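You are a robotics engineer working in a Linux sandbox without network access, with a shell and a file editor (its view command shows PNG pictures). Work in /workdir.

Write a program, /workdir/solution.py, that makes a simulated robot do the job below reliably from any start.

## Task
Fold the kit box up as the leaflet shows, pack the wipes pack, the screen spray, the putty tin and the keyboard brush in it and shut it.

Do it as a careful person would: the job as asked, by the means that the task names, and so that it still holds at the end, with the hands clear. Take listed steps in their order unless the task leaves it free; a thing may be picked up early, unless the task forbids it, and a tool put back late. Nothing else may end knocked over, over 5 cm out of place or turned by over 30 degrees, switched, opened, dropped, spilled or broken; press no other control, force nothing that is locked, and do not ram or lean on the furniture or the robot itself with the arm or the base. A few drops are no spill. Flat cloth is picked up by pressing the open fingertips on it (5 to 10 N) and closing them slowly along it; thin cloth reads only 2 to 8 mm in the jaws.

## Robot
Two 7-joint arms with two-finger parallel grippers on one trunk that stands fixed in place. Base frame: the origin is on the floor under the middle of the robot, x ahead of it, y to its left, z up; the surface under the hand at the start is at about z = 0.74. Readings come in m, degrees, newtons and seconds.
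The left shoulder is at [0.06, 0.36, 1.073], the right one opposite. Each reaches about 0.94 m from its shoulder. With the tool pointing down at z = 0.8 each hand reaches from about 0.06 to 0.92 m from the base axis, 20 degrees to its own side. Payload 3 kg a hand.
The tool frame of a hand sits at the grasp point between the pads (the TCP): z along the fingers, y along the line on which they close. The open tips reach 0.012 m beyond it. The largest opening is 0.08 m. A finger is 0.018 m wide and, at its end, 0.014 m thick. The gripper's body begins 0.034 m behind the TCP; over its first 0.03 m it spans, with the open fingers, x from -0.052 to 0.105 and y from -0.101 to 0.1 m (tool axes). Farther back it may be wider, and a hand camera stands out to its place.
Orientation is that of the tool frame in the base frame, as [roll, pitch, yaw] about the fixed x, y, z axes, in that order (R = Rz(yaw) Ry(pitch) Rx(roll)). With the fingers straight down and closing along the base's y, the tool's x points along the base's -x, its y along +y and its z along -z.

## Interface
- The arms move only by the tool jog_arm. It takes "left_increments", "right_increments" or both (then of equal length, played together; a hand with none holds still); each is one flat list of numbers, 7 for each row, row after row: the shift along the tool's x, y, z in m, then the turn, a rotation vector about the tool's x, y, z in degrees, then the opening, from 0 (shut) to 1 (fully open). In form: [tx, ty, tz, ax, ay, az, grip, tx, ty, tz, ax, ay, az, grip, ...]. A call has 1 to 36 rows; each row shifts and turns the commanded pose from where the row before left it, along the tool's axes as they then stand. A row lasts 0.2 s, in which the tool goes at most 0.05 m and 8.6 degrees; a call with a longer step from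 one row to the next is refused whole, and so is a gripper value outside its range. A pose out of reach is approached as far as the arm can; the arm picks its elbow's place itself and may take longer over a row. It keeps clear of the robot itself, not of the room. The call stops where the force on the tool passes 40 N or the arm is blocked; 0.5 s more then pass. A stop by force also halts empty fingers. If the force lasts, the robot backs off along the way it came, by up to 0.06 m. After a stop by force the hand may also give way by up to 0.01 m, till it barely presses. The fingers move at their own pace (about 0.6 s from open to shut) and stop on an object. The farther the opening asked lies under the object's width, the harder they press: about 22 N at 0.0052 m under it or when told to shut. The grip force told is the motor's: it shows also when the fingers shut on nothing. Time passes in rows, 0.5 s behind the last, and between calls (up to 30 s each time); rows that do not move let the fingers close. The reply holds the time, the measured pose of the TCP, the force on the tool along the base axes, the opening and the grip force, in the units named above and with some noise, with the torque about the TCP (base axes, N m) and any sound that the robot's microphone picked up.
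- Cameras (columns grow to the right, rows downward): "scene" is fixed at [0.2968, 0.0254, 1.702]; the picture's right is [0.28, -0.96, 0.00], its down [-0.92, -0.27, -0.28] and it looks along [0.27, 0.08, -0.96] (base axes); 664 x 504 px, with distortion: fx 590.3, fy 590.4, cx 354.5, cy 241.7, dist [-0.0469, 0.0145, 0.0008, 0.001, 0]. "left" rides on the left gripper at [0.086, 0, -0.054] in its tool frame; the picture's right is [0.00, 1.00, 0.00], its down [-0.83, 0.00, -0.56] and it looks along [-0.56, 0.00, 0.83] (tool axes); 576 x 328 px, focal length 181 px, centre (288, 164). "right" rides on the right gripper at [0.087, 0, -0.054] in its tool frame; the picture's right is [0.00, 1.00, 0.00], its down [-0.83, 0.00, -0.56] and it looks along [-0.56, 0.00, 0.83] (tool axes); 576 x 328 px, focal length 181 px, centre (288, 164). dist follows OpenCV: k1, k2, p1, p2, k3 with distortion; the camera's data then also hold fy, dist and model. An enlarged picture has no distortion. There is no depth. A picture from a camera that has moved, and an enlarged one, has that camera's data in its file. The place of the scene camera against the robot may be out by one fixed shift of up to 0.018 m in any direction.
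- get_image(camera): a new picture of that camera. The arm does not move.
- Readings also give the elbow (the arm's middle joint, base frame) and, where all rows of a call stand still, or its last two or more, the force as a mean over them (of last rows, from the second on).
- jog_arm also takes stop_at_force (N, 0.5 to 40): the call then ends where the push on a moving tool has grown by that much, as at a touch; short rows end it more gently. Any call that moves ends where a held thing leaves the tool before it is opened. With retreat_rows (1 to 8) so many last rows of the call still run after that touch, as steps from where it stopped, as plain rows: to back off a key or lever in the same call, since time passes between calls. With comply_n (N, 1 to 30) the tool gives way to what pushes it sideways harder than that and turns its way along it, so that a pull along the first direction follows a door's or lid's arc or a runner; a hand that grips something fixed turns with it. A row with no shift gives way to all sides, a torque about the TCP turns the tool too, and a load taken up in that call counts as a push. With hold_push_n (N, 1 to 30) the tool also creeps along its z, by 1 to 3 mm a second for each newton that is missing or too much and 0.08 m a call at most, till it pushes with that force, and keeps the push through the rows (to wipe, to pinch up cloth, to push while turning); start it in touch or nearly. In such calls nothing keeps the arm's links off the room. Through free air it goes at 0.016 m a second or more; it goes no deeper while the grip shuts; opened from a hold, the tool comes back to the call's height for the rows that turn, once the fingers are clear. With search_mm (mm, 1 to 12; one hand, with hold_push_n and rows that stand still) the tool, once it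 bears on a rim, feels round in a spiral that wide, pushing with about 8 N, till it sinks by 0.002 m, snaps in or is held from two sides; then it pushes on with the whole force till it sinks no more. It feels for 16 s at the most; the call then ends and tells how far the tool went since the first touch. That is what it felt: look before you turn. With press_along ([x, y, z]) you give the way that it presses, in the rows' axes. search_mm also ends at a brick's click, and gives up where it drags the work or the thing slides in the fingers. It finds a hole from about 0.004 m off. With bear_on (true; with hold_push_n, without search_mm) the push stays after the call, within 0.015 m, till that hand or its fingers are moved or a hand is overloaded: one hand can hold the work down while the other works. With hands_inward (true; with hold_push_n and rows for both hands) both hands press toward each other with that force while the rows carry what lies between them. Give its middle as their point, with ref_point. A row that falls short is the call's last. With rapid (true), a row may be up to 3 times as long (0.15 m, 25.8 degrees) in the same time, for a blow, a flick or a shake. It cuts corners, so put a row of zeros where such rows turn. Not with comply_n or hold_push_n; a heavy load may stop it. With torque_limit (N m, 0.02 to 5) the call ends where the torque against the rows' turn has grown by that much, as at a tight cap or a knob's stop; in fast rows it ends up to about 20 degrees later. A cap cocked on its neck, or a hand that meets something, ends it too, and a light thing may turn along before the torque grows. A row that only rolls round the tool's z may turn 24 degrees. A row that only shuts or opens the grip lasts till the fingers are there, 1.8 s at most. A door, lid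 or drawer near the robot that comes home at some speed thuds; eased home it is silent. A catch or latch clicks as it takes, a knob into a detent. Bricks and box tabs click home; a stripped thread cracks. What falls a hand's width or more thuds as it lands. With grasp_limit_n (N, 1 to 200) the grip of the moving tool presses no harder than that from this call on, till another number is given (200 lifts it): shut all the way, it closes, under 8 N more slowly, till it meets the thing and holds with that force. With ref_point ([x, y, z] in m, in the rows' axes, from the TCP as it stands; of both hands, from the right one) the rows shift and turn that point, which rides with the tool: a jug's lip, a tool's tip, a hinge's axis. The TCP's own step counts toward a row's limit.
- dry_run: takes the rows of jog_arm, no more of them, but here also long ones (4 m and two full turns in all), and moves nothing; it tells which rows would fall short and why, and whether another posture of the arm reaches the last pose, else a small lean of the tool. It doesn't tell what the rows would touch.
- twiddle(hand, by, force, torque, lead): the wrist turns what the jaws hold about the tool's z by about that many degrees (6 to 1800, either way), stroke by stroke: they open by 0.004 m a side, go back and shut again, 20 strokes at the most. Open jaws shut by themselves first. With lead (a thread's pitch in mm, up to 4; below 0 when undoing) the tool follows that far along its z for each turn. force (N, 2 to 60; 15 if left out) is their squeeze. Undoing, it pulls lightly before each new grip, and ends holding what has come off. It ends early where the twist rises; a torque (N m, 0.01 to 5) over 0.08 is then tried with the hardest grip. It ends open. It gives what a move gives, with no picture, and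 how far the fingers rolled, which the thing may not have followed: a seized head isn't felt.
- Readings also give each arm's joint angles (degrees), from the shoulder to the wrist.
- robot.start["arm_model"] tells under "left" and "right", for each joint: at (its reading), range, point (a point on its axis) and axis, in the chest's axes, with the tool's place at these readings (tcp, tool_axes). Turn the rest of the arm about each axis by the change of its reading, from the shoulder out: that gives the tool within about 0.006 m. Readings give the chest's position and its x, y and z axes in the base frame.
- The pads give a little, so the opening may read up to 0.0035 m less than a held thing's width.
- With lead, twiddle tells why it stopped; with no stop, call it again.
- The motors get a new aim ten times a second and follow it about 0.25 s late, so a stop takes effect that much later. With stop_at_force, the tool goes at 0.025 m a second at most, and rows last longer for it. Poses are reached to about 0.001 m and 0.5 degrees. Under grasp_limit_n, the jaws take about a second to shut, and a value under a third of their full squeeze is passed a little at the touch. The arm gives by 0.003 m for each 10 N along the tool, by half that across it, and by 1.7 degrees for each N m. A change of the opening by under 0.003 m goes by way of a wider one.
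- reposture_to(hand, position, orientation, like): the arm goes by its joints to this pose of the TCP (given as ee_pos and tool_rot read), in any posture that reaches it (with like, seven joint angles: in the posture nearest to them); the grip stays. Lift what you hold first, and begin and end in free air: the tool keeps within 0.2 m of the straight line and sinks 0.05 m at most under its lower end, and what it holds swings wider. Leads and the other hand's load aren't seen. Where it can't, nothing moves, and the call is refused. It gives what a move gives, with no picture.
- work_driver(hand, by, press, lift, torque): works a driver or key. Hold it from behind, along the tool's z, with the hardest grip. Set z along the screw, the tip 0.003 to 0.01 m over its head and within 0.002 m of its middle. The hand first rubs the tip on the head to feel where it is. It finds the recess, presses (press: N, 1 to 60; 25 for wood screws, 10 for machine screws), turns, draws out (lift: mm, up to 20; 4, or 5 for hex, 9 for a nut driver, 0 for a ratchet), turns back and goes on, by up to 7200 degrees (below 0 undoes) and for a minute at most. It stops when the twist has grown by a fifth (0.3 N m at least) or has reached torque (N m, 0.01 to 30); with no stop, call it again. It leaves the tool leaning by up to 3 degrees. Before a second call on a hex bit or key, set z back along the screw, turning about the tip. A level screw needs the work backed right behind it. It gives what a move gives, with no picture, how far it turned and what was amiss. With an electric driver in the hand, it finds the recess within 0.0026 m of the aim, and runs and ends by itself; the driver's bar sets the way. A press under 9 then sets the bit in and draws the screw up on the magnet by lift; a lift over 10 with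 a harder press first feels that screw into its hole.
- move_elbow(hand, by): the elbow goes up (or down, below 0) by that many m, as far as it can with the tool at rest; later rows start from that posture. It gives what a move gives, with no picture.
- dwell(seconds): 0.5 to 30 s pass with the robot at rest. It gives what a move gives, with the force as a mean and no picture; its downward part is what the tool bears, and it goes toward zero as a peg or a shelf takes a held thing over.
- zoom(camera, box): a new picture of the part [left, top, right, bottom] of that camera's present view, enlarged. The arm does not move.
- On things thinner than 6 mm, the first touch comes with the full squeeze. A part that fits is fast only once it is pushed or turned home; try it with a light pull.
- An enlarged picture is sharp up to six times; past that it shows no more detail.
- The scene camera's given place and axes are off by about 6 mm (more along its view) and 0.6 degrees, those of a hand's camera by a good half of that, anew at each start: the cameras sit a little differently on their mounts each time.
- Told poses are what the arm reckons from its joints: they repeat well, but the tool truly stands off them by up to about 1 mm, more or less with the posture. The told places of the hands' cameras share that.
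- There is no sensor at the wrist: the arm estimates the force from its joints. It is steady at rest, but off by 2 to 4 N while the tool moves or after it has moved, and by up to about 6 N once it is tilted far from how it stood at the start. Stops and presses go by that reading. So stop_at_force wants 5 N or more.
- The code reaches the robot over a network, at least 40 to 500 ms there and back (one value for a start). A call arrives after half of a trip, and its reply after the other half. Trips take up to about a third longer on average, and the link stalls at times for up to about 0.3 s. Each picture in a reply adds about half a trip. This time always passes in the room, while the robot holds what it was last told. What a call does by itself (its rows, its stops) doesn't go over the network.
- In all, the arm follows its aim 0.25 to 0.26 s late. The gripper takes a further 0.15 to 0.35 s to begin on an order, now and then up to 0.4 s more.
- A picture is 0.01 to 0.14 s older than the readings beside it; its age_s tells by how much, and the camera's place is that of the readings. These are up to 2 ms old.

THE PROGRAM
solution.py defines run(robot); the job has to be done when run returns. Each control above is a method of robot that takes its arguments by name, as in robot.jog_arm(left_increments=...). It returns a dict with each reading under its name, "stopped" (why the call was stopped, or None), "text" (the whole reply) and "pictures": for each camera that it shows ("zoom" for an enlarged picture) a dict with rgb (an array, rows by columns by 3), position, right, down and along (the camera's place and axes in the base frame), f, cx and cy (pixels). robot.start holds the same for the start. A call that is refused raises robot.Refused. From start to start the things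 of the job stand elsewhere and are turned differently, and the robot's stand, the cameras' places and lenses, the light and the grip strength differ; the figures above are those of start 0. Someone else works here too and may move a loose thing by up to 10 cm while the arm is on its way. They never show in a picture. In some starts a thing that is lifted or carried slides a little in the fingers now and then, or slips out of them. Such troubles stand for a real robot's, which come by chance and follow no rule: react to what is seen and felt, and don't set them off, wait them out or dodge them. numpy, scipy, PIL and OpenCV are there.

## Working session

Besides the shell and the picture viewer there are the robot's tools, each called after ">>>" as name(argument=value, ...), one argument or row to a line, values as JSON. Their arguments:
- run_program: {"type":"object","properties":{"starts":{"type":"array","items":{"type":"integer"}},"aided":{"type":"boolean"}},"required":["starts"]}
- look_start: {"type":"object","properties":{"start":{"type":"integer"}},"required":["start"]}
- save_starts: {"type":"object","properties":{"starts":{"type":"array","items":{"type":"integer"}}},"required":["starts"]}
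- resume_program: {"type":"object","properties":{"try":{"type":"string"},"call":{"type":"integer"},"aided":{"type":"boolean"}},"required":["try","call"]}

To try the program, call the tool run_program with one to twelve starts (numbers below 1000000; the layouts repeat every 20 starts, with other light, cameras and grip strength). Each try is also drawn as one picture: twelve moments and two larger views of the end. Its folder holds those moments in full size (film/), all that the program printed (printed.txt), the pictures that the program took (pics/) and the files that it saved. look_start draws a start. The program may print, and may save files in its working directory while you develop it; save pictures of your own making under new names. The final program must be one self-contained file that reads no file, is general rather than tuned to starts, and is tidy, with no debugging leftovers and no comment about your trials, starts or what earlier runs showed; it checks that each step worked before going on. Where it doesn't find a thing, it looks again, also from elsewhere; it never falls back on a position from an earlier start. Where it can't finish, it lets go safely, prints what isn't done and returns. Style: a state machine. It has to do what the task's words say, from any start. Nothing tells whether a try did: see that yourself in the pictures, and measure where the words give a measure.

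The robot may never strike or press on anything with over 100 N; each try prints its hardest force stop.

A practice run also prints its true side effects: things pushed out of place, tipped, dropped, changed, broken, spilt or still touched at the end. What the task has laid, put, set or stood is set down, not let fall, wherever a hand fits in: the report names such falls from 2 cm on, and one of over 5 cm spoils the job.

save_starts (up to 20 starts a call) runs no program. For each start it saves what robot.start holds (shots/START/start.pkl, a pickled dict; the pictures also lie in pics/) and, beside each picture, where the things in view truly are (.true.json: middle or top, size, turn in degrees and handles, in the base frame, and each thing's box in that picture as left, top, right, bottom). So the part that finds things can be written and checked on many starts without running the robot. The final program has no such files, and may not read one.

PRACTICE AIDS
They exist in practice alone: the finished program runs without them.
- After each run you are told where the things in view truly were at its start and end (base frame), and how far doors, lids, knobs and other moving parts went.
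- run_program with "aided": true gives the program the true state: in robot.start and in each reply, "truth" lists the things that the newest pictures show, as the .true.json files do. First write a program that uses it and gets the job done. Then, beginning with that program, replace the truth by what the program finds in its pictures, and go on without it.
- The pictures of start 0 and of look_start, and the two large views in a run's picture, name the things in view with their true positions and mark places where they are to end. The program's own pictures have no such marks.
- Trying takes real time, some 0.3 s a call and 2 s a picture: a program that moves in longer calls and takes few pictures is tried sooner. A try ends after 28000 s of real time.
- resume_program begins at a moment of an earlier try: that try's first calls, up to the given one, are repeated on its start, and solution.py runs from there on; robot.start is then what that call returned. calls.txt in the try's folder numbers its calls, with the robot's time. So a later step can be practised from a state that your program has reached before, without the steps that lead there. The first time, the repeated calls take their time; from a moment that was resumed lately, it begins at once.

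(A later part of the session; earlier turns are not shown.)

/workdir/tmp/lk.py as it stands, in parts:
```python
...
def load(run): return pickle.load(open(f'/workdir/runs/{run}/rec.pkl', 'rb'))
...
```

```bash
cd /workdir && cat src/c_arms.py
```

```text
# -------------------------------------------------------------------------------------- arms

Pose = namedtuple('Pose', 'p R opening', defaults=(None, None, None))
TIP = vec(0, 0, 12)
FINGER_WIDTH, FINGER_THICKNESS, FULL_OPENING = 17.2, 14.3, 80.0
ELBOW_OUT, ELBOW_IN = 50.0, -42.0


class Chain:
    """The kinematics of one arm."""

    def __init__(self, hand, start):
        model = start['arm_model'][hand]
        self.side = 1 if hand == 'left' else -1
        self.chest = (np.array(start['chest axes']).T, np.array(start['chest position']) * 1000)
        self.joints = list(zip(np.array(model['axis']), np.array(model['point']) * 1000, model['at']))
        self.tool = (np.array(model['tcp']) * 1000, np.array(model['tool_axes']).T)
        self.limits = np.array(model['range']).T

    def forward(self, angles):
        """The tool's pose, and a point on and the direction of each joint's axis."""
        R, p = self.chest
        points, axes = [], []
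        for (axis, point, reading), angle in zip(self.joints, angles):
            points.append(R @ point + p)
            axes.append(R @ axis)
            turn = rot(axis, angle - reading)
            R, p = R @ turn, p + R @ (point - turn @ point)
        return Pose(R @ self.tool[0] + p, R @ self.tool[1]), points, axes

    def elbow_circle(self, points):
        """How far the elbow is swung outward from its highest place, and the rise of its circle."""
        line = unit(points[4] - points[0])
        up = unit(Z - line * line[2])
        high, out = (points[3] - points[0]) @ up, (points[3] - points[0]) @ np.cross(up, line) * self.side
        return math.degrees(math.atan2(out, high)), math.hypot(out, high) * up[2]

    def solve(self, pose, swivel=ELBOW_OUT):
        """Joint angles for a pose with the elbow swung out this far, and by how much they miss it."""
        def misses(angles):
            tool, points, _ = self.forward(angles)
            return np.r_[tool.p - pose.p, 2 * to_rotvec(pose.R.T @ tool.R),
                         0.2 * (self.elbow_circle(points)[0] - swivel)]

        heading = wrap(math.degrees(math.atan2(-pose.R[1, 0], -pose.R[0, 0])) * self.side + 90) - 90
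        low, high = self.limits[0] + 4, self.limits[1] - 4
        if swivel > 0:
            low[1] = 8
        else:
            high[1] = -8
        guess = np.clip([-40, swivel, 75, 130, -swivel, 50, 5 + swivel + heading], low + 1, high - 1)
        result = least_squares(misses, guess, bounds=(low, high), max_nfev=40)
        return result.x, float(np.linalg.norm(result.fun[:6]))

    def cramped(self, pose):
        """Whether, with the elbow out, the forearm would meet the arm's own foot at this pose."""
        _, points, axes = self.forward(self.solve(pose)[0])
        return np.linalg.norm((points[4] - 90 * axes[5] - points[0])[:2]) < 205

    def parts(self, angles, tool, opening):
        """Capsules (two ends and a radius) that enclose the arm and its hand."""
        _, points, axes = self.forward(angles)
        shoulder, elbow, wrist = points[0], points[3], points[4]
        back, across = axes[4] * np.sign(axes[4] @ (elbow - wrist)), -axes[5]
        hand = [((0, 0, -240), (0, 0, -120), 46), ((0, 75, -64), (0, -75, -64), 31),
                ((88, 0, -56), (50, 0, -80), 19), ((-41, 0, -50), (-41, 0, -80), 16)]
        hand += [((0, s * (opening / 2 + 7), 2), (0, s * (opening / 2 + 18), -32), 13) for s in (1, -1)]
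        return [(shoulder, elbow, 75), (wrist + 360 * back, wrist + 240 * back, 60),
                (wrist + 200 * back + 75 * across, wrist + 90 * across, 35),
                (wrist - 20 * across, wrist + 80 * across, 50), (wrist, tool.p - 207 * tool.R[:, 2], 48)
                ] + [(tool.p + tool.R @ a, tool.p + tool.R @ b, radius) for a, b, radius in hand]


class Arms:
    """Moves the arms through way points given in the base frame."""

    def __init__(self, robot):
        self.robot = robot
        self.reading = robot.start
        self.chains = {hand: Chain(hand, robot.start) for hand in HANDS}
        self.aim = {hand: self.pose(hand) for hand in HANDS}
        self.swivel = dict.fromkeys(HANDS, ELBOW_OUT)
        self.clicks = 0

    def call(self, control, **arguments):
        try:
            reply = getattr(self.robot, control)(**arguments)
        except self.robot.Refused as refusal:
            raise Trouble(f'{control} was refused: {refusal}') from refusal
        if 'left_ee_pos' in reply:
            self.reading = reply
        self.clicks += sum(line.count('click') for line in reply['text'].splitlines() if 'heard' in line)
        return reply

    def pose(self, hand):
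        R = Rotation.from_euler('xyz', self.reading[f'{hand}_tool_rot'], degrees=True).as_matrix()
        return Pose(np.array(self.reading[f'{hand}_ee_pos']) * 1000, R, min(self.opening(hand), FULL_OPENING))

    def opening(self, hand):
        return self.reading[f'{hand}_width'] * 1000

    def force(self, hand):
        return np.array(self.reading[f'{hand}_ft_force'])

    def angles(self, hand):
        return self.reading[f'{hand}_joint angles']

    def parts(self):
        return [part for hand in HANDS
                for part in self.chains[hand].parts(self.angles(hand), self.pose(hand), self.opening(hand))]

    def take_aim(self, hand):
        """Takes the measured pose as the one that further steps start from."""
        self.aim[hand] = self.pose(hand)._replace(opening=self.aim[hand].opening)

    def shifted(self, hand, shift, opening=None):
        return Pose(self.aim[hand].p + shift, None, opening)

    def plan_rows(self, paths, step, turn):
        """Cuts the paths into the same number of short steps for each hand."""
        rows = {hand: [self.aim[hand]] for hand in paths}
        for i in range(max(map(len, paths.values()))):
            legs = {}
            for hand, path in paths.items():
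                now = rows[hand][-1]
                goal = Pose(*(old if new is None else new for old, new in zip(now, path[min(i, len(path) - 1)])))
                legs[hand] = (now, goal.p - now.p, to_rotvec(now.R.T @ goal.R), goal.opening)
            count = max(math.ceil(max(np.linalg.norm(shift) / step, np.linalg.norm(spin) / turn, 1) - 1e-6)
                        for _, shift, spin, _ in legs.values())
            for hand, (now, shift, spin, opening) in legs.items():
                rows[hand] += [Pose(now.p + shift * k / count, now.R @ from_rotvec(spin * k / count), opening)
                               for k in range(1, count + 1)]
        return rows

    def move(self, paths, step=40.0, turn=8.0, rest=0, **options):
        """Plays the hands' paths together; a row goes at most step mm and turn degrees."""
        rows = {hand: poses + poses[-1:] * rest for hand, poses in self.plan_rows(paths, step, turn).items()}
        for first in range(0, len(next(iter(rows.values()))) - 1, 36):
            increments = {}
            for hand, poses in rows.items():
                poses = poses[first:first + 37]
                increments[f'{hand}_increments'] = [
                    float(value) for a, b in zip(poses, poses[1:])
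                    for value in (*(a.R.T @ (b.p - a.p) / 1000), *to_rotvec(a.R.T @ b.R), b.opening / FULL_OPENING)]
            reply = self.call('jog_arm', **increments, **options)
            for hand, poses in rows.items():
                self.aim[hand] = poses[first:first + 37][-1]
            if reply['stopped'] or 'out of reach' in reply['text']:
                for hand in paths:
                    self.take_aim(hand)
                raise Trouble(f"a move ended early: {reply['stopped'] or 'out of reach'}")

    def grip(self, hand, opening):
        self.move({hand: [Pose(opening=opening)]}, rest=1)

    def swing(self, hand, pose):
        """Goes by the joints to a pose in free air, arriving with the elbow in its place."""
        angles, _ = self.chains[hand].solve(pose, self.swivel[hand])
        reply = self.call('reposture_to', hand=hand, position=(pose.p / 1000).tolist(), like=angles.tolist(),
                          orientation=Rotation.from_matrix(pose.R).as_euler('xyz', degrees=True).tolist())
        self.take_aim(hand)
        if reply['stopped']:
            raise Trouble(f"a swing ended early: {reply['stopped']}")

    def spread(self, *hands):
        """Swings the elbows out again, which keeps the two wrists apart."""
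        for hand in hands or HANDS:
            chain, wanted = self.chains[hand], self.swivel[hand]
            swivel, rise = chain.elbow_circle(chain.forward(self.angles(hand))[1])
            if 0.08 < swivel / wanted < 0.8:
                self.call('move_elbow', hand=hand, by=rise * (cs(wanted)[0] - cs(swivel)[0]) / 1000)
            elif swivel / wanted <= 0.08 and self.aim[hand].p[2] > TABLE + 135:
                self.swing(hand, self.aim[hand])

    def press(self, hand, force, travel=8.0, direction=-Z, give=0.3):
        """Goes on in a direction until the hand bears with this force; tells whether it met something."""
        idle, first = self.force(hand), self.aim[hand].p
        for _ in range(12):
            borne = (idle - self.force(hand)) @ direction
            if abs(borne - force) < max(1.5, 0.12 * force):
                return True
            if borne < 2 and (self.aim[hand].p - first) @ direction > travel:
                return False
            advance = min(6.0, give * (force - borne) + (1.0 if borne < 2 else 0))
            self.move({hand: [self.shifted(hand, advance * direction)]}, step=2, rest=1)
        return (idle - self.force(hand)) @ direction > force / 2
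```

```bash
cd /workdir && cat src/e_job.py
```

```text
# --------------------------------------------------------------------------------------- job

ALONG = upright(180)
TOWARD_FRONT, TOWARD_LID = upright(-90), upright(90)
TOE = vec(-FINGER_WIDTH / 2, 0, 12)
WALLS = [f'{side} wall' for side in SIDES.values()]


def lean(direction, angle):
    """Tilts an upright tool so that its wrist goes in a level direction."""
    return rot(np.cross(Z, direction), angle)


def inner_toe(s):
    """The fingertips' edge that faces the box when an ALONG hand stands on its side s."""
    return vec(s * FINGER_WIDTH / 2, 0, 12)


def edge_of(crease, length, fold):
    """Where (outward, height) the outer corner of a panel's free edge is at this fold."""
    c, s = cs(fold)
    return crease + length * c + CARD / 2 * s, CARD / 2 + length * s - CARD / 2 * c


class Job:
    """The state machine: each state does one step, checks it and names the next state."""

    def __init__(self, robot):
        self.robot = robot
        self.arms = Arms(robot)
        self.cameras = {'scene': Camera(10, 0.6), 'left': Camera(2.5, 0.3), 'right': Camera(2.5, 0.3)}
        self.box = None
        self.front_hand = self.lid_hand = None
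        self.holding = False

    def run(self, state='survey'):
        failures = {}
        while state != 'done':
            try:
                state = getattr(self, state)()
            except Trouble as trouble:
                print(f"{state.replace('_', ' ')}: {trouble}")
                failures[state] = failures.get(state, 0) + 1
                self.let_go()
                if failures[state] > 3:
                    print(f"not done: {state.replace('_', ' ')} and the steps after it")
                    return

    # ------------------------------------------------------------------------------ helpers

    def at(self, point, R, opening=None, using=TIP):
        """The pose that puts a point of the tool on a point of the box frame."""
        box = self.box
        return Pose(box.world(point - R @ using), box.axes @ R @ np.diag([1.0, box.hand, 1.0]), opening)

    def by(self, hand, x, y, z, opening=None):
        return self.arms.shifted(hand, self.box.axes @ vec(x, y, z), opening)

    def raised(self, hand, height, opening=None):
        """The hand's pose with its tips straight above, at this height at least."""
        return self.arms.shifted(hand, max(0.0, TABLE + height + 12 - self.arms.aim[hand].p[2]) * Z, opening)

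    def expect(self, **folds):
        self.box = self.box.changed({name.replace('_', ' '): angle for name, angle in folds.items()})

    def view(self, camera):
        picture = self.arms.call('get_image', camera=camera)['pictures'][camera]
        return View(picture, self.cameras[camera], self.arms.parts())

    def look(self, scans=None, hands=HANDS):
        """Measures where the box is and the folds named in scans, each among its angles."""
        views, scans = [self.view(hand) for hand in hands], scans or {}
        spreads = {'x': 10, 'y': 10, 'yaw': 3}
        spreads.update({name: 4 for name, angle in self.box.folds.items() if angle and name in LOOSE})
        spreads.update(dict.fromkeys(scans, 6))

        def refine(box):
            box = box.changed({name: box.folds[name] for name in scans})
            if scans:
                place = fit_box(views, box, spreads, (12, 5)).box
                box = box.changed({name: place.value(name) for name in spreads if name not in scans})
                for name, angles in scans.items():
                    box = box.changed({name: scan_fold(views, box, name, angles)})
            return fit_box(views, box, spreads, (5, 2.5) if scans else (12, 5, 2.5))

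        fit = refine(self.box)
        if fit.share < 0.7:
            fit = max(fit, refine(climb(views, self.box)), key=lambda f: f.count)
        if fit.share < 0.45 or fit.count < 40:
            raise Trouble('the box is not where it was')
        moved = max(np.linalg.norm(fit.box.world(p) - self.box.world(p)) for p in (-90 * Y, 250 * Y))
        self.box = fit.box
        return moved

    def approach(self, paths, scans=None):
        """Brings the hands to the ends of paths(), again if the box is then seen elsewhere."""
        self.arms.spread()
        self.arms.move(paths())
        self.arms.spread()
        for _ in range(3):
            if self.look(scans) < 12:
                return
            self.arms.move({hand: path[-1:] for hand, path in paths().items()})
        raise Trouble('the box keeps moving')

    def hold(self, hand, point, R, force, opening=None, using=TIP, direction=-Z):
        """Sets the fingertips on a point of the card and keeps it pressed down."""
        self.arms.move({hand: [self.at(point + 14 * Z, R, opening, using), self.at(point + 2 * Z, R, None, using)]},
                       step=25, rest=1)
        if not self.arms.press(hand, force, direction=self.box.axes @ direction):
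            raise Trouble('the holding hand found no card under it')

    def feel_table(self, hand, pose):
        """The height at which the toe of pose(height) rests lightly on the table."""
        self.arms.move({hand: [pose(14), pose(2.5)]}, step=25, rest=1)
        if not self.arms.press(hand, 4, travel=3):
            return 0.0
        return float(np.clip(self.arms.pose(hand).p[2] - pose(0).p[2] - 0.4, -3, 3))

    def let_go(self):
        """Lifts both hands clear of everything."""
        arms, self.holding = self.arms, False
        for _ in range(2):
            try:
                arms.move({hand: [self.raised(hand, 190)] for hand in HANDS}, step=15)
                return
            except Trouble as trouble:
                print(f'letting go: {trouble}')

    def watching(self, front=TOWARD_FRONT, lid=TOWARD_LID, x=0):
        """Poses from which both hand cameras see the whole box."""
        return {self.front_hand: [self.at((x, -70, 180), front, FULL_OPENING)],
                self.lid_hand: [self.at((x, 210, 180), lid, FULL_OPENING)]}

    def side_hands(self):
        """The hand for each side wall, chosen so that the arms do not cross."""
        hands = (self.lid_hand, self.front_hand)
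        return dict(zip((1, -1), hands if self.box.yaw * self.box.hand > 3 else hands[::-1]))

    def stagger(self, hand):
        return 1 if hand == self.lid_hand else -1

    def set_near_elbow(self, swivel):
        """Swings the elbow of the hand at the near side wall to its other side, if it is not there."""
        arms, near, far = self.arms, self.side_hands()[-1], self.side_hands()[1]
        if arms.swivel[near] != swivel:
            arms.move({far: [self.raised(far, 120), self.at((130, 70 * self.stagger(far), 120), ALONG)],
                       near: [self.raised(near, 100)]})
            arms.swivel[near] = swivel
            arms.swing(near, self.at((-70, 40 * self.stagger(near), 150), ALONG))

    # ------------------------------------------------------------------------------- states

    def survey(self):
        """Finds the blank and, from two views with each hand, the errors of the cameras' mounts."""
        arms = self.arms
        scene = self.view('scene')
        fit = fit_box([scene], search_box(scene, None), {'x': 20, 'y': 20, 'yaw': 4})
        if fit.count < 60:
            arms.move({hand: [Pose(vec(420, side * 450, TABLE + 260), ALONG)] for hand, side in zip(HANDS, (1, -1))})
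            raise Trouble('the blank is not in view')
        self.box = fit.box
        self.lid_hand, self.front_hand = HANDS[::self.box.hand]
        goals = {hand: path[0] for hand, path in self.watching().items()}
        gaps = {hand: np.linalg.norm(goals[hand].p - arms.aim[other].p) for hand, other in zip(HANDS, HANDS[::-1])}
        for hand in sorted(HANDS, key=gaps.get, reverse=True):
            arms.swing(hand, goals[hand])
        views = [self.view(hand) for hand in HANDS]
        arms.move(self.watching(ALONG, ALONG))
        views += [self.view(hand) for hand in HANDS]
        spreads = {'x': 30, 'y': 30, 'yaw': 5}
        box = fit_box(views, climb(views, self.box), spreads, (20, 12)).box
        fit = fit_box(views, box, spreads, (12, 6, 3, 2.5), [self.cameras[hand] for hand in HANDS])
        if fit.share < 0.65:
            raise Trouble('the views of the blank do not agree')
        self.box = fit.box
        return 'start_side_walls'

    def start_side_walls(self):
        """Breaks the two side creases, so that both walls stand off the table."""
        near = self.side_hands()[-1]
        if self.arms.chains[near].cramped(self.at((-145, 24 * self.stagger(near), 20), ALONG)):
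            self.set_near_elbow(ELBOW_IN)
        for _ in range(5):
            flatter = min(SIDES, key=lambda s: self.box.folds[f'{SIDES[s]} wall'])
            if self.box.folds[f'{SIDES[flatter]} wall'] > 12:
                return 'fold_side_walls'
            self.lever_side_wall(flatter)
        raise Trouble('a side wall still lies flat')

    def lever_side_wall(self, s):
        """One hand pins the wall on side s while the other lifts the blank by the opposite edge."""
        arms, pinning, lifting = self.arms, self.side_hands()[s], self.side_hands()[-s]
        pin, pin_R = vec(s * 98, 24 * self.stagger(pinning), CARD), lean(s * X, 20 if s > 0 else 8) @ ALONG
        y = 24 * self.stagger(lifting)
        edge, height = edge_of(SIDE_X, SIDE_LEN, self.box.folds[f'{SIDES[-s]} wall'])
        self.approach(lambda: self.abreast({
            pinning: self.at(pin + 55 * Z, pin_R, FULL_OPENING, inner_toe(-s)),
            lifting: self.at((-s * 98, y, max(55, height + 25)), ALONG, 60, inner_toe(-s))}))
        contact = inner_toe(-s) - (min(height, 25) if height > 6 else 0) * Z

        def beside(z, gap=6.0):
            return self.at((-s * (edge + gap), y, z), ALONG, None, inner_toe(-s))

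        arms.move({lifting: [beside(height + 18)]})
        floor = self.feel_table(lifting, beside) if height <= 6 else max(2.5, height - 25)
        arms.move({lifting: [beside(floor)]}, step=15)
        arms.move({lifting: [beside(floor, -3)]}, step=3)
        self.hold(pinning, pin, pin_R, 24, using=inner_toe(-s), direction=pin_R[:, 2])
        if not arms.press(lifting, 10, 14, self.box.axes @ (s * X), give=0.45):
            raise Trouble('the lifting hand found no edge')
        crease = vec(s * SIDE_X, y, floor)
        spoke = self.box.local(arms.aim[lifting].p) + ALONG @ contact - crease

        def lifted(angle, slack=0.0):
            point = crease + rot(s * Y, angle) @ (spoke + slack * unit(spoke))
            return self.at(point, lean(X, angle / 5 if s < 0 else 0) @ ALONG, None, contact)

        arms.move({lifting: [lifted(a) for a in (1.5, *range(4, 49, 3))]}, step=12, rest=3)
        arms.move({lifting: [lifted(a) for a in (40, 34, 28, 22, 17)] + [lifted(13, 5), lifted(8, 9)]}, step=12)
        arms.move({pinning: [self.by(pinning, s, 0, 7), self.by(pinning, s * 3, 0, 19)]}, step=3)
        arms.move({pinning: [self.raised(pinning, 60)]})
        self.box = self.box.changed({f'{SIDES[s]} wall': 18.0})
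        self.look(dict.fromkeys(WALLS, range(0, 60, 3)))

    def abreast(self, poses):
        """Paths to these poses on which the hands first part along x and then pass each other."""
        paths = {}
        for hand, pose in poses.items():
            now, goal = self.box.local(self.arms.aim[hand].p), self.box.local(pose.p)
            paths[hand] = [pose._replace(p=self.box.world((max(goal[0], min(now[0], -100)), now[1], goal[2]))), pose]
        return paths

    def fold_side_walls(self):
        """Squeezes both side walls well past upright, so that they spring back to nearly upright."""
        arms, hands = self.arms, self.side_hands()
        start = {s: min(self.box.folds[f'{side} wall'], 70) for s, side in SIDES.items()}
        edges = {s: edge_of(SIDE_X, SIDE_LEN, start[s]) for s in SIDES}

        def toe(s, x, z, tilt=0.0):
            return self.at((s * x, 22 * self.stagger(hands[s]), z), lean(s * X, tilt) @ ALONG, 70, inner_toe(s))

        def pushing(s, fold, squeeze):
            if fold > 80:
                c, sine = cs(fold)
                tilt = (fold - 80) * (0.6 if s > 0 else 0.35)
                return toe(s, SIDE_X + (1.5 + 30.5 * c) / sine - squeeze, 32, tilt)
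            x, z = edge_of(SIDE_X, SIDE_LEN, fold)
            return toe(s, x - squeeze, float(np.clip(z - min(13, edges[s][1] - 3), 3, 32)))

        def both(steps):
            return {hands[s]: [pushing(s, max(fold, start[s]), squeeze) for fold, squeeze in steps] for s in SIDES}

        self.approach(lambda: self.abreast({hands[s]: toe(s, 100, max(55, edges[s][1] + 20)) for s in SIDES}))
        arms.move({hands[s]: [toe(s, edges[s][0] + 7, edges[s][1] + 16), pushing(s, start[s], -7)] for s in SIDES},
                  step=20)
        arms.move(both([(fold, 3) for fold in (0, 22, 30, 40, 50, 60, 70, 80, 92, 105, 118, 130)]), step=5)
        self.expect(far_wall=130, near_wall=130)
        self.look(dict.fromkeys(WALLS, range(0, 150, 5)))
        stood = min(self.box.folds[wall] for wall in WALLS) > 100
        for s, hand in hands.items():
            goal = pushing(s, 138, 2)
            if s * (self.box.local(arms.aim[hand].p) - self.box.local(goal.p))[0] > 0:
                arms.move({hand: [goal]}, step=3)
        arms.call('dwell', seconds=10)
        arms.move(both([(120, -3), (100, -3), (80, -4), (70, -10)]), step=10)
        arms.move({hands[s]: [toe(s, 100, 75)] for s in SIDES})
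        self.expect(far_wall=82, near_wall=82)
        if not stood:
            self.look(dict.fromkeys(WALLS, range(0, 100, 4)))
            raise Trouble('a side wall did not come up')
        self.set_near_elbow(ELBOW_OUT)
        return 'fold_front_ears'

    def sweep_ear(self, hand, s, end, top):
        """Sweeps an ear at the front (end -1) or back (end 1) of side wall s inward, up to top.

        The finger pushes low down and rises as it goes, so that the wall is not tipped inward.
        """
        name, opening = f"{SIDES[s]} {'back' if end > 0 else 'front'} ear", 30
        slope = cs(self.box.folds[f'{SIDES[s]} wall'])[0]

        def behind(fold, gap=0.0, z=None):
            c, sine = cs(fold)
            off = CARD / 2 + gap + (FINGER_THICKNESS + 5) * max(0.0, -c)
            point = (s * (SIDE_X + 15 * slope - 45 * sine + off * c), end * (EAR_Y + 45 * c + off * sine),
                     z or float(np.clip(12 + fold / 6, 12, 22)))
            R = lean(s * X, 5 * c) @ lean(end * Y, 15) @ upright(90 * end)
            return self.at(point, R, opening, TOE + s * end * opening / 2 * Y)

        first, rest = max(self.box.folds[name] - 10, -40), 0.55 * top - 5
        clear = 8 + 35 * slope
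        self.arms.move({hand: [behind(first, clear, 68), behind(first, clear)]})
        self.arms.move({hand: [behind(a) for a in np.linspace(first + 10, top, 9)]}, step=15, rest=3)
        self.arms.move({hand: [behind(a) for a in np.linspace(top, rest - 10, 5)[1:]] + [behind(rest - 15, 6, 72)]},
                       step=22)
        self.box = self.box.changed({name: rest})

    def hold_base(self, goal):
        """The lid hand holds the base down while the front hand goes to goal()."""
        front, lid = self.front_hand, self.lid_hand
        if self.holding:
            return self.arms.move({front: [goal()]})

        def apart():
            return {hand: [self.at((self.box.local(self.arms.aim[hand].p)[0] * 0.4, y, 140), ALONG)]
                    for hand, y in ((front, -130), (lid, 140))}

        self.arms.move({hand: [self.raised(hand, 75)] + path for hand, path in apart().items()})
        self.approach(lambda: {front: [goal()], lid: [self.at((42, 100, 85), ALONG, FULL_OPENING)]})
        self.hold(lid, vec(42, 100, CARD), ALONG, 17)
        self.holding = True

    def fold_front_ears(self):
        self.hold_base(lambda: self.at((60, -150, 110), TOWARD_FRONT, 30))
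        ears = {s: f'{side} front ear' for s, side in SIDES.items()}
        for s, ear in ears.items():
            if self.box.folds[ear] < 50:
                self.sweep_ear(self.front_hand, s, -1, 118)
        self.arms.move({self.front_hand: [self.at((0, -150, 110), TOWARD_FRONT)]})
        self.look(dict.fromkeys(ears.values(), range(0, 95, 5)))
        if min(self.box.folds[ear] for ear in ears.values()) < 40:
            raise Trouble('a front ear still sticks out')
        return 'start_front_wall'

    def start_front_wall(self):
        """Lifts the front flaps by their edge until their crease is broken."""
        hand = self.front_hand

        def toe(angle, squeeze, z=0.0):
            c, s = cs(angle)
            radius = ROLL_LEN - squeeze
            return self.at((0, FRONT_Y - radius * c, z + radius * s), lean(-Y, min(angle, 30) / 3) @ TOWARD_FRONT, 0, TOE)

        self.hold_base(lambda: toe(0, -8, 60))
        floor = self.feel_table(hand, lambda z: toe(0, -8, z))
        self.arms.move({hand: [toe(0, -8, floor), toe(0, -4, floor)]}, step=4, rest=1)
        if not self.arms.press(hand, 10, 12, self.box.axes @ Y, give=0.25):
            raise Trouble('the finger found no edge')
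        squeeze = (self.arms.aim[hand].p - toe(0, 0, floor).p) @ self.box.axes @ Y
        self.arms.move({hand: [toe(a, squeeze + min(a, 12) / 4, floor) for a in (2, 4, 8, 14, 20, 30, 40, 50)]},
                       step=8, rest=2)
        self.arms.move({hand: [toe(a, squeeze + 3, floor) for a in (40, 30, 25)] + [toe(22, -12, floor)]}, step=12)
        self.arms.move({hand: [self.at((0, -190, 110), TOWARD_FRONT)]})
        self.expect(front=18)
        self.look({'front': range(0, 45, 3)})
        if self.box.folds['front'] < 7:
            raise Trouble('the front wall still lies flat')
        return 'roll_front_wall'

    def roll_front_wall(self):
        """Raises the front wall, rolls its inner half over the ears and pinches the two together."""
        hand, arms, opening = self.front_hand, self.arms, 30

        def toe(y, z):
            return self.at((-40, y, z), ALONG, opening, vec(0, opening / 2 + FINGER_THICKNESS, 12))

        def on_inner(front, total, distance):
            (c, s), (C, S) = cs(front), cs(total)
            return FRONT_Y - FRONT_LEN * c - distance * C - 1.5 * S, 1.5 + FRONT_LEN * s + distance * S - 1.5 * C

        def at_edge(front, total):
            y, z = on_inner(front, total, 55)
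            return toe(y - 1.8, z - 13.3)

        def on_face(front, total):
            y, z = on_inner(front, total, 41)
            return toe(y + 2 * cs(total)[1], z + 1.5 * cs(total)[0])

        def astride(y, z, width):
            return self.at((-40, y + width / 2, z), ALONG, width)

        self.hold_base(lambda: toe(-205, 50))
        arms.spread(hand)
        arms.move({hand: [toe(-198, 18)]}, step=25)
        arms.move({hand: [at_edge(*a) for a in ((14, 21), (20, 35), (24, 50), (26, 65), (26, 80), (26, 95), (26, 108))]},
                  step=10)
        arms.move({hand: [on_face(*a) for a in ((45, 118), (60, 130), (72, 146), (80, 162))]}, step=10)
        arms.move({hand: [on_face(86, 172), on_face(92, 180)]}, step=5)
        return 'done'


LOOSE = WALLS + ['front'] + [f'{side} front ear' for side in SIDES.values()]


def run(robot):
    Job(robot).run()
```

```bash
cd /workdir && cat src/b_vision.py; cat dev/rec.py; cat tmp/cl.py
```

```text
# ------------------------------------------------------------------------------------ vision

def sample(image, uv):
    uv = uv.astype(np.float32)
    return cv2.remap(image, uv[..., 0], uv[..., 1], cv2.INTER_LINEAR)


class Camera:
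    """What is known of one camera beyond its data sheet: its mounting error and its white."""

    def __init__(self, shift_sigma, turn_sigma):
        self.sigma = vec(shift_sigma, shift_sigma, 2 * shift_sigma, *[turn_sigma] * 3)
        self.mount = np.zeros(6)
        self.white = None


class View:
    """A picture with its camera's place."""

    def __init__(self, picture, camera, robot_parts=()):
        self.camera = camera
        self.told = (np.array(picture['position']) * 1000,
                     np.column_stack([picture[axis] for axis in ('right', 'down', 'along')]))
        self.focal = vec(picture['f'], picture.get('fy') or picture['f'])
        self.centre = vec(picture['cx'], picture['cy']) - 0.5
        self.dist = picture.get('dist')
        self.raw = cv2.GaussianBlur(picture['rgb'].astype(np.float32), (0, 0), 0.7)
        self.shape = self.raw.shape[:2]
        self.free = self.mask_robot(robot_parts)
        if camera.white is None:
            camera.white = self.guess_white()
        self.balance()

    def guess_white(self):
        """The colour of the table: that of the bright pixels which are least tinged."""
        pixels = self.raw[::3, ::3].reshape(-1, 3) + 1
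        pixels = pixels[pixels.min(1) > np.percentile(pixels.min(1), 85)]
        tinge = pixels[:, 0] / pixels[:, 2]
        white = np.median(pixels[tinge <= np.percentile(tinge, 60)], axis=0)
        return white / white[1]

    def balance(self):
        """Derives the measures of how much each pixel looks like card."""
        self.rgb = self.raw / self.camera.white.astype(np.float32)
        r, g, b = np.moveaxis(self.rgb + 4, 2, 0)
        self.brown = r - g
        red, yellow = np.log(r / g), np.log(g / b)
        card = np.minimum((red - 0.085) / 0.03, (yellow - 0.11) / 0.05)
        card = np.minimum(card, np.minimum((0.42 - red) / 0.05, (0.8 - yellow) / 0.1))
        self.card = np.clip(card, -1, 1) * self.free * np.clip((g - 15) / 15, 0, 1)

    def place(self, mount=None):
        mount = self.camera.mount if mount is None else mount
        p, R = self.told
        return p + R @ mount[:3], R @ from_rotvec(mount[3:])

    def project(self, points, place=None):
        p, R = place or self.place()
        local = (points - p) @ R
        xy = local[..., :2] / np.maximum(local[..., 2:], 10)
        if self.dist is not None:
            k1, k2, p1, p2, k3 = self.dist
            xy = np.clip(xy, -1.5, 1.5)
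            x, y = xy[..., 0], xy[..., 1]
            r2 = x * x + y * y
            radial = 1 + r2 * (k1 + r2 * (k2 + r2 * k3))
            xy = np.stack([x * radial + 2 * p1 * x * y + p2 * (r2 + 2 * x * x),
                           y * radial + p1 * (r2 + 2 * y * y) + 2 * p2 * x * y], -1)
        return xy * self.focal + self.centre

    def silhouette(self, solids):
        """Mask of the pixels that these convex solids cover."""
        mask, place = np.zeros(self.shape, np.uint8), self.place()
        for corners in solids:
            if ((corners - place[0]) @ place[1][:, 2]).max() > 15:
                uv = np.clip(self.project(corners, place), -4000, 4000)
                cv2.fillConvexPoly(mask, cv2.convexHull((uv * 8).astype(np.int32)), 1, shift=3)
        return mask

    def mask_robot(self, parts):
        """1 where the robot does not hide the room."""
        p, R = self.place()
        cube = np.array([(x, y, z) for x in (-1, 1) for y in (-1, 1) for z in (-0.4, 0.4)]) @ R.T
        solids = []
        for a, b, radius in parts:
            centres = np.linspace(a, b, 6)
            centres = centres[(centres - p) @ R[:, 2] > radius + 10]
            if len(centres):
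                solids.append((centres[[0, -1], None] + cube * radius).reshape(-1, 3))
        return 1 - self.silhouette(solids).astype(np.float32)

    def overlap(self, box):
        """How well the box's outline covers the card in the picture."""
        return float((self.card * self.silhouette(box.solids())).sum())

    def edge_matches(self, box, reach):
        """Pairs points on the box's outline with the card's edge, within reach mm of them."""
        place, placed, outline = self.place(), box.placements(), self.silhouette(box.solids())
        steps, matches = np.linspace(-1, 1, 25), {}
        for name, (points, directions) in RIMS.items():
            R, p = placed[name]
            room = points @ R.T + p
            bottom, top = self.project(room, place), self.project(room + CARD * R[:, 2], place)
            normal = (self.project(room + directions @ R.T, place) - bottom)[:, ::-1] * (1, -1)
            normal /= np.linalg.norm(normal, axis=1, keepdims=True) + 1e-9
            middle = self.project(SLABS[name].mean(0) @ R.T + p, place)
            normal *= np.sign((((bottom + top) / 2 - middle) * normal).sum(1))[:, None]
            upper = ((top - bottom) * normal).sum(1) > 0
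            uv = np.where(upper[:, None], top, bottom)
            depth = (room - place[0]) @ place[1][:, 2]
            scale = self.focal[0] / np.maximum(depth, 30)
            span = np.maximum(reach * scale, 3.0)
            line = uv[:, None] + normal[:, None] * (span[:, None] * steps)[..., None]
            covered = sample(outline, line)
            usable = ((depth > 30) & (covered[:, -4:].max(1) == 0) & (covered[:, :4].min(1) == 1)
                      & (sample(self.free, line).min(1) > 0.99))
            brown, card = sample(self.brown, line), sample(self.card, line)
            drop = brown[:, :-4] - brown[:, 4:]
            peak = drop.argmax(1)
            weight = np.maximum(drop - 0.5 * drop.max(1, keepdims=True), 0)
            weight *= abs(np.arange(drop.shape[1]) - peak[:, None]) <= 6
            offset = (weight * steps[2:-2]).sum(1) / (weight.sum(1) + 1e-9) * span
            found = usable & (card[:, :3].mean(1) > 0.3) & (card[:, -3:].mean(1) < 0.1)
            if usable.any():
                matches[name] = Match((points + np.outer(upper, CARD * Z))[found], normal[found],
                                      ((uv * normal).sum(1) + offset)[found], scale[found], usable.sum())
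        return matches

    def from_above(self, image, xs, ys, height=0.0):
        """An image of this view laid flat on a level plane; rows run along x, columns along y."""
        grid = np.stack([*np.meshgrid(xs, ys, indexing='ij'), np.full((len(xs), len(ys)), TABLE + height)], -1)
        p, R = self.place()
        ahead = (grid - p) @ R[:, 2] > 20
        return sample(image, np.where(ahead[..., None], self.project(grid), -10))


Match = namedtuple('Match', 'points normals targets scales sought')
Fit = namedtuple('Fit', 'box share count')


def fit_box(views, box, spreads, reaches=(8, 4, 2.5), cameras=()):
    """Fits the values named in spreads (each with its prior spread), and these cameras' mounts."""
    names = list(spreads)
    prior = vec(*[box.value(n) for n in names], *[0] * (6 * len(cameras)))
    sigma = np.concatenate([list(spreads.values())] + [camera.sigma for camera in cameras])
    state = np.concatenate([prior[:len(names)]] + [camera.mount for camera in cameras])

    def misses(values):
        placed = box.changed(dict(zip(names, values))).placements()
        mounts = dict(zip(cameras, values[len(names):].reshape(-1, 6)))
        result = []
        for view, matches in zip(views, found):
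            room = np.concatenate([m.points @ placed[n][0].T + placed[n][1] for n, m in matches.items()])
            normals, targets, scales = (np.concatenate([m[i] for m in matches.values()]) for i in (1, 2, 3))
            uv = view.project(room, view.place(mounts.get(view.camera)))
            result.append(((uv * normals).sum(1) - targets) / np.minimum(scales, 1.5))
        return np.concatenate(result)

    for reach in reaches:
        found = [view.edge_matches(box, reach) for view in views]
        views, found = [v for v, m in zip(views, found) if m], [m for m in found if m]
        if not views or len(misses(state)) < 20:
            return Fit(box, 0.0, 0)

        def residuals(values):
            miss = misses(values)
            return np.r_[miss / (1 + (miss / (reach / 4)) ** 2) ** 0.35, (values - prior) / sigma]

        state = least_squares(residuals, state, x_scale=sigma, max_nfev=12).x
        box = box.changed(dict(zip(names, state)))
        for camera, mount in zip(cameras, state[len(names):].reshape(-1, 6)):
            camera.mount = mount
    count = int((abs(misses(state)) < 1.5).sum())
    return Fit(box, count / sum(m.sought for matches in found for m in matches.values()), count)


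def scan_fold(views, box, name, angles):
    """The angle of one crease that best explains the views; among equals, the expected one."""
    angles = np.array(angles, float)
    scores = np.array([sum(view.overlap(box.changed({name: a})) for view in views) for a in angles])
    return float(angles[np.argmax(scores - 0.5 * abs(angles - box.folds[name]))])


def search_box(view, folds, hand=None, cell=4.0):
    """Finds the box anywhere on the table by matching its footprint with the card in view."""
    xs, ys = np.arange(50, 1150, cell), np.arange(-700, 700, cell)
    card = view.from_above(view.card, xs, ys)
    size, best = int(380 / cell), (-np.inf,)
    for yaw in range(-90, 90, 4):
        for sign in (hand,) if hand else (1, -1):
            inside = np.zeros((2 * size + 1,) * 2, np.uint8)
            for corners in Box(0, 0, yaw, sign, folds).solids():
                cv2.fillConvexPoly(inside, cv2.convexHull(np.int32(np.round(corners[:, 1::-1] / cell) + size)), 1)
            border = cv2.dilate(inside, np.ones((11, 11), np.uint8)) - inside
            score = cv2.filter2D(card, -1, inside - np.float32(2.5) * border, borderType=cv2.BORDER_CONSTANT)
            i, j = np.unravel_index(score.argmax(), score.shape)
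            best = max(best, (score[i, j], xs[i], ys[j], yaw, sign))
    return Box(*best[1:], folds)


def climb(views, box):
    """Shifts and turns the box step by step to where its outline covers the most card."""
    def score(candidate):
        return sum(view.overlap(candidate) for view in views)

    best = score(box)
    for size in (24, 12, 6, 3):
        for _ in range(8):
            c, s = cs(box.yaw)
            swing = math.radians(size / 4) * 80 * box.hand
            steps = [(size * c, size * s, 0), (-size * s, size * c, 0), (swing * c, swing * s, size / 4)]
            trials = [box.changed({'x': box.x + k * x, 'y': box.y + k * y, 'yaw': box.yaw + k * yaw})
                      for x, y, yaw in steps for k in (1, -1)]
            scores = [score(trial) for trial in trials]
            if max(scores) <= best:
                break
            best, box = max(scores), trials[int(np.argmax(scores))]
    return box


# ======================================================================= practice-only recorder
import pickle, os
np.set_printoptions(precision=1, suppress=True, linewidth=200)
TN = {'kit box front wall': 'front', 'kit box wall top': 'rim', 'kit box inner wall': 'inner', 'kit box back wall': 'back', 'kit box lid': 'lid', 'kit box lid flap': 'flap'}
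def short(n): return ''.join(w[0] for w in n.split()) if ' ' in n else n[:2]
def seg_gap(a, b):
    t = np.linspace(0, 1, 12)[:, None]; A = a[0] + t * (a[1] - a[0]); B = b[0] + t * (b[1] - b[0])
    return np.linalg.norm(A[:, None] - B[None], axis=2).min() - a[2] - b[2]
PN = 'upper fore strut j6 wrist flange bar cam block fA fB'.split()
def gap_of(parts):
    n = len(parts) // 2
    return min((seg_gap(parts[i], parts[n + j]), PN[i], PN[j]) for i in range(n) for j in range(n))
class Rec:
    def __init__(s, robot):
        s.r = robot; s.start = robot.start; s.Refused = robot.Refused; s.truth = []; s.n = 0; s.job = None; s.calls = []; s.gap = (999,); s.verbose = False; s.fmax = 0
    def __getattr__(s, name):
        def f(**kw):
            r = getattr(s.r, name)(**kw); s.n += 1
            if r.get('truth'): s.truth = r['truth']
            s.calls.append((name, kw, {k: v for k, v in r.items() if k != 'pictures'}))
            if 'left_ee_pos' in r and s.job:
                s.job.arms.reading = r; s.gap = min(s.gap, gap_of(s.job.arms.parts()))
                s.fmax = max(s.fmax, *[np.linalg.norm(r[h + '_ft_force']) for h in HANDS])
            ex = [l[:170] for l in r['text'].split('\n') if any(k in l for k in ('heard', 'out of reach', 'stopped in', 'left the'))]
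            if ex: print('   !', s.n, ex)
            if s.verbose and name == 'jog_arm': s.job.log('     .')
            return r
        return f
class DevJob(Job):
    def __init__(s, robot):
        rec = Rec(robot); super().__init__(rec); rec.job = s; s.looks = []; s.snaps = {}
    def true_state(s):
        out = {}
        for t in s.robot.truth:
            n = t['name']
            if n == 'kit box': out['pose'] = (np.array(t['centre']) * 1000, t['yaw'], t['tilt'])
            elif 'now' in t:
                if n in TN: out[TN[n]] = t['now']
                else:
                    w = n.split()[2:]; far = (w[0] == 'right') == (s.box.hand > 0)
                    out[('far ' if far else 'near ') + ' '.join(w[1:]).replace('side', 'wall').replace('lid wing', 'wing')] = t['now']
        return out
    def log(s, tag):
        a = s.arms; out = f"{tag} #{s.robot.n} t={a.reading['t']:.0f}"
        if s.box is None: return print(out)
        for h, k in ((s.front_hand, 'F'), (s.lid_hand, 'D')):
            out += f" {k}{np.round(s.box.local(a.pose(h).p))}{np.round(np.array(a.reading[h + '_ft_force']) @ s.box.axes)}w{a.opening(h):.0f}"
        out = out.replace('. ', ' ').replace('.]', ']').replace('  ', ' ').replace('  ', ' ').replace('[ ', '[')
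        T = s.true_state(); p = T.pop('pose', None)
        print(out, ' '.join(f'{short(n)}={v:.0f}' for n, v in sorted(T.items()) if abs(v) > 0.6), f'box{s.box.local(p[0])} tilt{p[2]}' if p else '')
    def view(s, camera):
        v = super().view(camera); s.seen = getattr(s, 'seen', []) + [(camera, {k: w for k, w in vars(v).items() if k in ('told', 'focal', 'centre', 'dist')}, np.uint8(np.clip(v.raw, 0, 255)), v.free > 0.5, s.true_state() if s.box else None)]
        return v
    def look(s, *a, **k):
        before = s.box; s.seen = []
        try: return super().look(*a, **k)
        finally:
            T = {}
            for x in s.seen: T.update(x[4])
            p = T.pop('pose', None)
            s.looks.append(dict(n=s.robot.n, before=vars(before), after=vars(s.box), args=(a, k), seen=s.seen, cams={n: vars(c).copy() for n, c in s.cameras.items()}))
            print(f"  look #{s.robot.n} sh{LAST[0].share:.2f}/{LAST[0].count}", f"err{-s.box.local(p[0])[:2]} {wrap(s.box.yaw - p[1], 180):.1f}" if p else '',
                  ' '.join(f"{short(n)}={v:.0f}" + (f"/{T[n]:.0f}" if n in T else '') for n, v in s.box.folds.items() if abs(v) > 0.6 or abs(T.get(n, 0)) > 2))
    def run(s, state='survey', stop=None, tries=1):
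        fails = 0
        while state not in ('done', stop):
            s.snaps[state] = dict(n=s.robot.n, box=s.box, cameras=s.cameras, aim=dict(s.arms.aim), swivel=dict(s.arms.swivel), extra={k: v for k, v in vars(s).items() if k in KEEP})
            s.robot.gap = (999,); s.robot.fmax = 0; now = state
            try: state = getattr(s, state)()
            except Trouble as t:
                print('TROUBLE', state, t); s.log('   at'); fails += 1
                if fails >= tries: break
                s.let_go()
            finally:
                g = s.robot.gap; sw = [round(s.arms.chains[h].elbow_circle(s.arms.chains[h].forward(s.arms.angles(h))[1])[0]) for h in HANDS]
                print(f"== {now} #{s.robot.n} t={s.arms.reading['t']:.0f} gap {g[0]:.0f}{g[1:]} fmax {s.robot.fmax:.0f} sw{sw}")
        s.snaps[state] = s.snaps.get(state) or dict(n=s.robot.n, box=s.box, cameras=s.cameras, aim=dict(s.arms.aim), swivel=dict(s.arms.swivel), extra={k: v for k, v in vars(s).items() if k in KEEP})
    def save(s):
        snaps = {k: dict(n=v['n'], box=v['box'] and vars(v['box']), cameras={n: vars(c) for n, c in v['cameras'].items()}, aim={h: tuple(p) for h, p in v['aim'].items()}, swivel=v['swivel'], extra=v['extra']) for k, v in s.snaps.items()}
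        pickle.dump(dict(snaps=snaps, calls=s.robot.calls, looks=s.looks, start={k: v for k, v in s.robot.start.items() if k != 'pictures'}), open('rec.pkl', 'wb'))
    def restore(s, folder, state):
        v = pickle.load(open(f'/workdir/runs/{folder}/rec.pkl', 'rb'))['snaps'][state]; b = v['box']
        s.box = Box(b['x'], b['y'], b['yaw'], b['hand'], b['folds']); s.robot.n = v['n']
        for n, c in v['cameras'].items(): vars(s.cameras[n]).update(c)
        s.arms.aim = {h: Pose(*p) for h, p in v['aim'].items()}; vars(s).update(v['extra']); s.arms.swivel = v.get('swivel', s.arms.swivel)
KEEP = ('front_hand', 'lid_hand', 'table', 'spots', 'packed', 'holding')
LAST = [None]; _fit = fit_box
def fit_box(*a, **k):
    LAST[0] = _fit(*a, **k); return LAST[0]
def practice(robot, resume=None, state='survey', stop=None, tries=1, verbose=False, cls=None):
    if resume and 'arm_model' not in robot.start:
        robot.start['arm_model'] = pickle.load(open(f'/workdir/runs/{resume}/rec.pkl', 'rb'))['start']['arm_model']
    job = (cls or DevJob)(robot); job.robot.verbose = verbose
    if resume: job.restore(resume, state)
    try: job.run(state, stop, tries)
    finally: job.save()
    return job
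"""cl.py RUN a b : calls in the box frame"""
exec(open('/workdir/tmp/lk.py').read().split("if __name__")[0])
exec(open('/workdir/dev/rec.py').read().split('def seg_gap')[0])
R = load(sys.argv[1]); a, b = (int(sys.argv[2]), int(sys.argv[3])) if len(sys.argv) > 3 else (0, 9999)
box = [mkbox(v['box']) for v in R['snaps'].values() if v['box']][0]
first = min(v['n'] for v in R['snaps'].values()); hands = HANDS[::-box.hand]; last = None
for i, (n, kw, rep) in enumerate(R['calls'], first + 1):
    for L in R['looks']:
        if L['n'] == i: box = mkbox(L['after'])
    if 'left_ee_pos' in rep and a <= i <= b and n not in ('get_image',):
        T = {}
        for t in rep.get('truth') or []:
            if t['name'] == 'kit box': T['box'] = box.local(np.array(t['centre']) * 1000).round(); T['tilt'] = t['tilt']
            elif 'now' in t and abs(t['now']) > 0.6:
                w = t['name'].split()[2:]
                if w[0] in ('left', 'right'): w[0] = 'far' if (w[0] == 'right') == (box.hand > 0) else 'near'
                T[''.join(x[0] for x in w) if t['name'] not in TN else TN[t['name']][:3]] = round(t['now'])
        o = f'{i} {n[:3]}{max(len(kw.get(h + "_increments", [])) for h in HANDS) // 7}'
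        for h, k in zip(hands, 'FD'):
            o += f" {k}{box.local(np.array(rep[h + '_ee_pos']) * 1000)}{(np.array(rep[h + '_ft_force']) @ box.axes).round()}w{rep[h + '_width'] * 1000:.0f}"
        t = ' '.join(f'{k}={v}' for k, v in sorted(T.items()))
        print(' '.join((o + ' ' + (t if t != last else '')).replace('. ', ' ').replace('.]', ']').split()).replace('[ ', '[')); last = t
```

```bash
cd /workdir && python3 tmp/cl.py 065_start12 13 21; python3 tmp/cl.py 065_start5 96 104; ls dev
```

```text
13 mov0 F[-106.1 -24.3 67.3][-0 1 -1]w60 D[93.6 24.5 72.2][1 1 0]w80 box=[1 -2 1] tilt=0
16 jog2 F[-142.9 -24.3 29.8][-0 -1 1]w60 D[92.5 25.4 72.2][1 1 0]w80 box=[0 -1 1] tilt=0
17 jog3 F[-142.3 -24.1 14.6][1 0 1]w60 D[92.5 25.4 72.2][1 1 0]w80
18 jog3 F[-142.1 -24.3 12.6][0 1 1]w60 D[92.5 25.5 72.2][1 1 0]w80
19 jog3 F[-142.5 -23.8 12.4][-0 2 4]w60 D[92.5 25.5 72.2][2 1 0]w80
96 jog2 F[-0.1 -150.6 121.4][-0 0 -0]w30 D[41.7 100.2 14.4][-4 2 17]w80 box=[2 -1 1] fbe=-1 ffe=57 fs=80 nbe=-1 nfe=59 tilt=0
99 jog2 F[-1 -203.5 72 ][-0 0 -0]w0 D[41.7 100.2 14.4][-3 2 16]w80 box=[2 -1 1] fbe=-1 flw=1 fs=80 nbe=-1 nfe=59 tilt=0
100 jog4 F[-0.4 -203.6 14.3][-0 -0 0]w0 D[41.7 100.2 14.4][-3 1 16]w80 box=[2 -1 1] fbe=-1 ffe=57 fs=80 nbe=-1 nfe=59 tilt=0
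101 jog3 F[-0.4 -203.3 12.3][-1 -0 -0]w0 D[41.7 100.2 14.4][-3 2 16]w80
102 jog3 F[-0.4 -203.3 12.3][-1 -1 6]w0 D[41.7 100.2 14.4][-3 2 16]w80
103 jog3 F[-1.1 -202.4 12.4][-1 1 -0]w10 D[41.8 99.7 14.7][-1 1 -0]w80
e1.py
e10.py
e11.py
e12.py
e13.py
e14.py
e15.py
e16.py
e17.py
e18.py
e19.py
e2.py
e20.py
e21.py
e22.py
e23.py
e24.py
e25.py
e26.py
e27.py
e28.py
e29.py
e3.py
e30.py
e31.py
e32.py
e33.py
e34.py
e35.py
e36.py
e37.py
e4.py
e5.py
e6.py
e7.py
e8.py
e9.py
lib0.py
mock.py
mockjob.py
rec.py
x1.py
x2.py
```

```bash
cd /workdir && cat > tmp/tx.py <<'E'
import pickle,sys,numpy as np
np.set_printoptions(precision=4,suppress=True,linewidth=200)
R=pickle.load(open(f'/workdir/runs/{sys.argv[1]}/rec.pkl','rb'))
first=min(v['n'] for v in R['snaps'].values())
for i,(n,kw,rep) in enumerate(R['calls'],first+1):
    if int(sys.argv[2])<=i<=int(sys.argv[3]):
        print('---',i,n)
        for k,v in kw.items(): print(k, np.array(v).reshape(-1,7) if 'incr' in k else v)
        print('\n'.join(l[:260] for l in rep['text'].split('\n') if not any(w in l for w in ('joint','elbow','chest','truth'))))
E
python3 tmp/tx.py 065_start5 102 103; python3 tmp/tx.py 065_start12 19 20; cat runs/065_start12/printed.txt
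```

```text
--- 102 jog_arm
right_increments [[0.     0.     0.0012 0.     0.     0.     0.    ]
 [0.     0.     0.0012 0.     0.     0.     0.    ]
 [0.     0.     0.     0.     0.     0.     0.    ]]
t: 176.3
left_ee_pos: [0.4956, 0.0556, 0.7544]
left_tool_rot: [180.0, -0.1, 159.8]
left_ft_force: [-2.3, 2.5, 15.8]
left_wrist_torque: [-0.02, 0.0, 0.12]
left_width: 0.08
left_grasp_force: 0.0
right_ee_pos: [0.3505, -0.2143, 0.7523]
right_tool_rot: [-179.9, 0.0, -110.5]
right_ft_force: [-0.9, -0.4, 5.6]
right_wrist_torque: [-0.15, -0.13, -0.02]
right_width: 0.0
right_grasp_force: 21.6
--- 103 jog_arm
right_increments [[-0.    -0.    -0.002  0.     0.     0.     0.   ]
 [-0.004 -0.    -0.     0.     0.     0.     0.   ]
 [ 0.     0.     0.     0.     0.     0.     0.   ]]
t: 177.6
left_ee_pos: [0.4955, 0.0551, 0.7547]
left_tool_rot: [180.0, -0.1, 159.8]
left_ft_force: [-0.6, 1.3, -0.4]
left_wrist_torque: [-0.16, -0.04, 0.15]
left_width: 0.08
left_grasp_force: 0.0
right_ee_pos: [0.3502, -0.2132, 0.7524]
right_tool_rot: [179.9, 0.0, -110.5]
right_ft_force: [-0.6, 1.0, -0.1]
right_wrist_torque: [-0.2, -0.12, 0.0]
right_width: 0.0099
right_grasp_force: 3.1
stops so far: 1, the hardest at 40 N
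stopped in row 3 (right hand): the force on the tool passed its limit at 40 N (the readings are from after the stop); the commanded pose is now the measured one
--- 19 jog_arm
left_increments [[-0.      0.      0.0011  0.      0.      0.      0.75  ]
 [-0.      0.      0.0011  0.      0.      0.      0.75  ]
 [ 0.      0.      0.      0.      0.      0.      0.75  ]]
t: 30.0
left_ee_pos: [0.3301, 0.2701, 0.7524]
left_tool_rot: [-180.0, -0.1, 161.7]
left_ft_force: [-0.9, -2.1, 4.5]
left_wrist_torque: [0.13, 0.13, -0.05]
left_width: 0.0601
left_grasp_force: 0.1
right_ee_pos: [0.537, 0.1483, 0.8122]
right_tool_rot: [179.9, -20.0, 161.4]
right_ft_force: [1.8, -1.8, 0.5]
right_wrist_torque: [0.16, 0.18, -0.09]
right_width: 0.0799
right_grasp_force: 0.0
stops so far: 1, the hardest at 40 N
stopped in row 3 (left hand): the force on the tool passed its limit at 40 N (the readings are from after the stop); the commanded pose is now the measured one
== survey #8 t=13 gap 69('bar', 'bar') fmax 2 sw[30, 28]
  look #15 sh0.85/226 err[-0.2  1.1] 0.4 
   ! 19 ['stopped in row 3 (left hand): the force on the tool passed its limit at 40 N (the readings are from after the stop); the commanded pose is now the measured one']
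TROUBLE start_side_walls a move ended early: stopped in row 3 (left hand): the force on the tool passed its limit at 40 N (the readings are from after the stop); the commanded pose is now the measured one
 at #19 t=30 F[-142 -24 12][-0 2 4]w60 D[93 25 72][2 1 0]w80  box[ 0.2 -1.1  1. ] tilt0
== start_side_walls #19 t=30 gap 48('bar', 'cam') fmax 5 sw[-41, 59]
```

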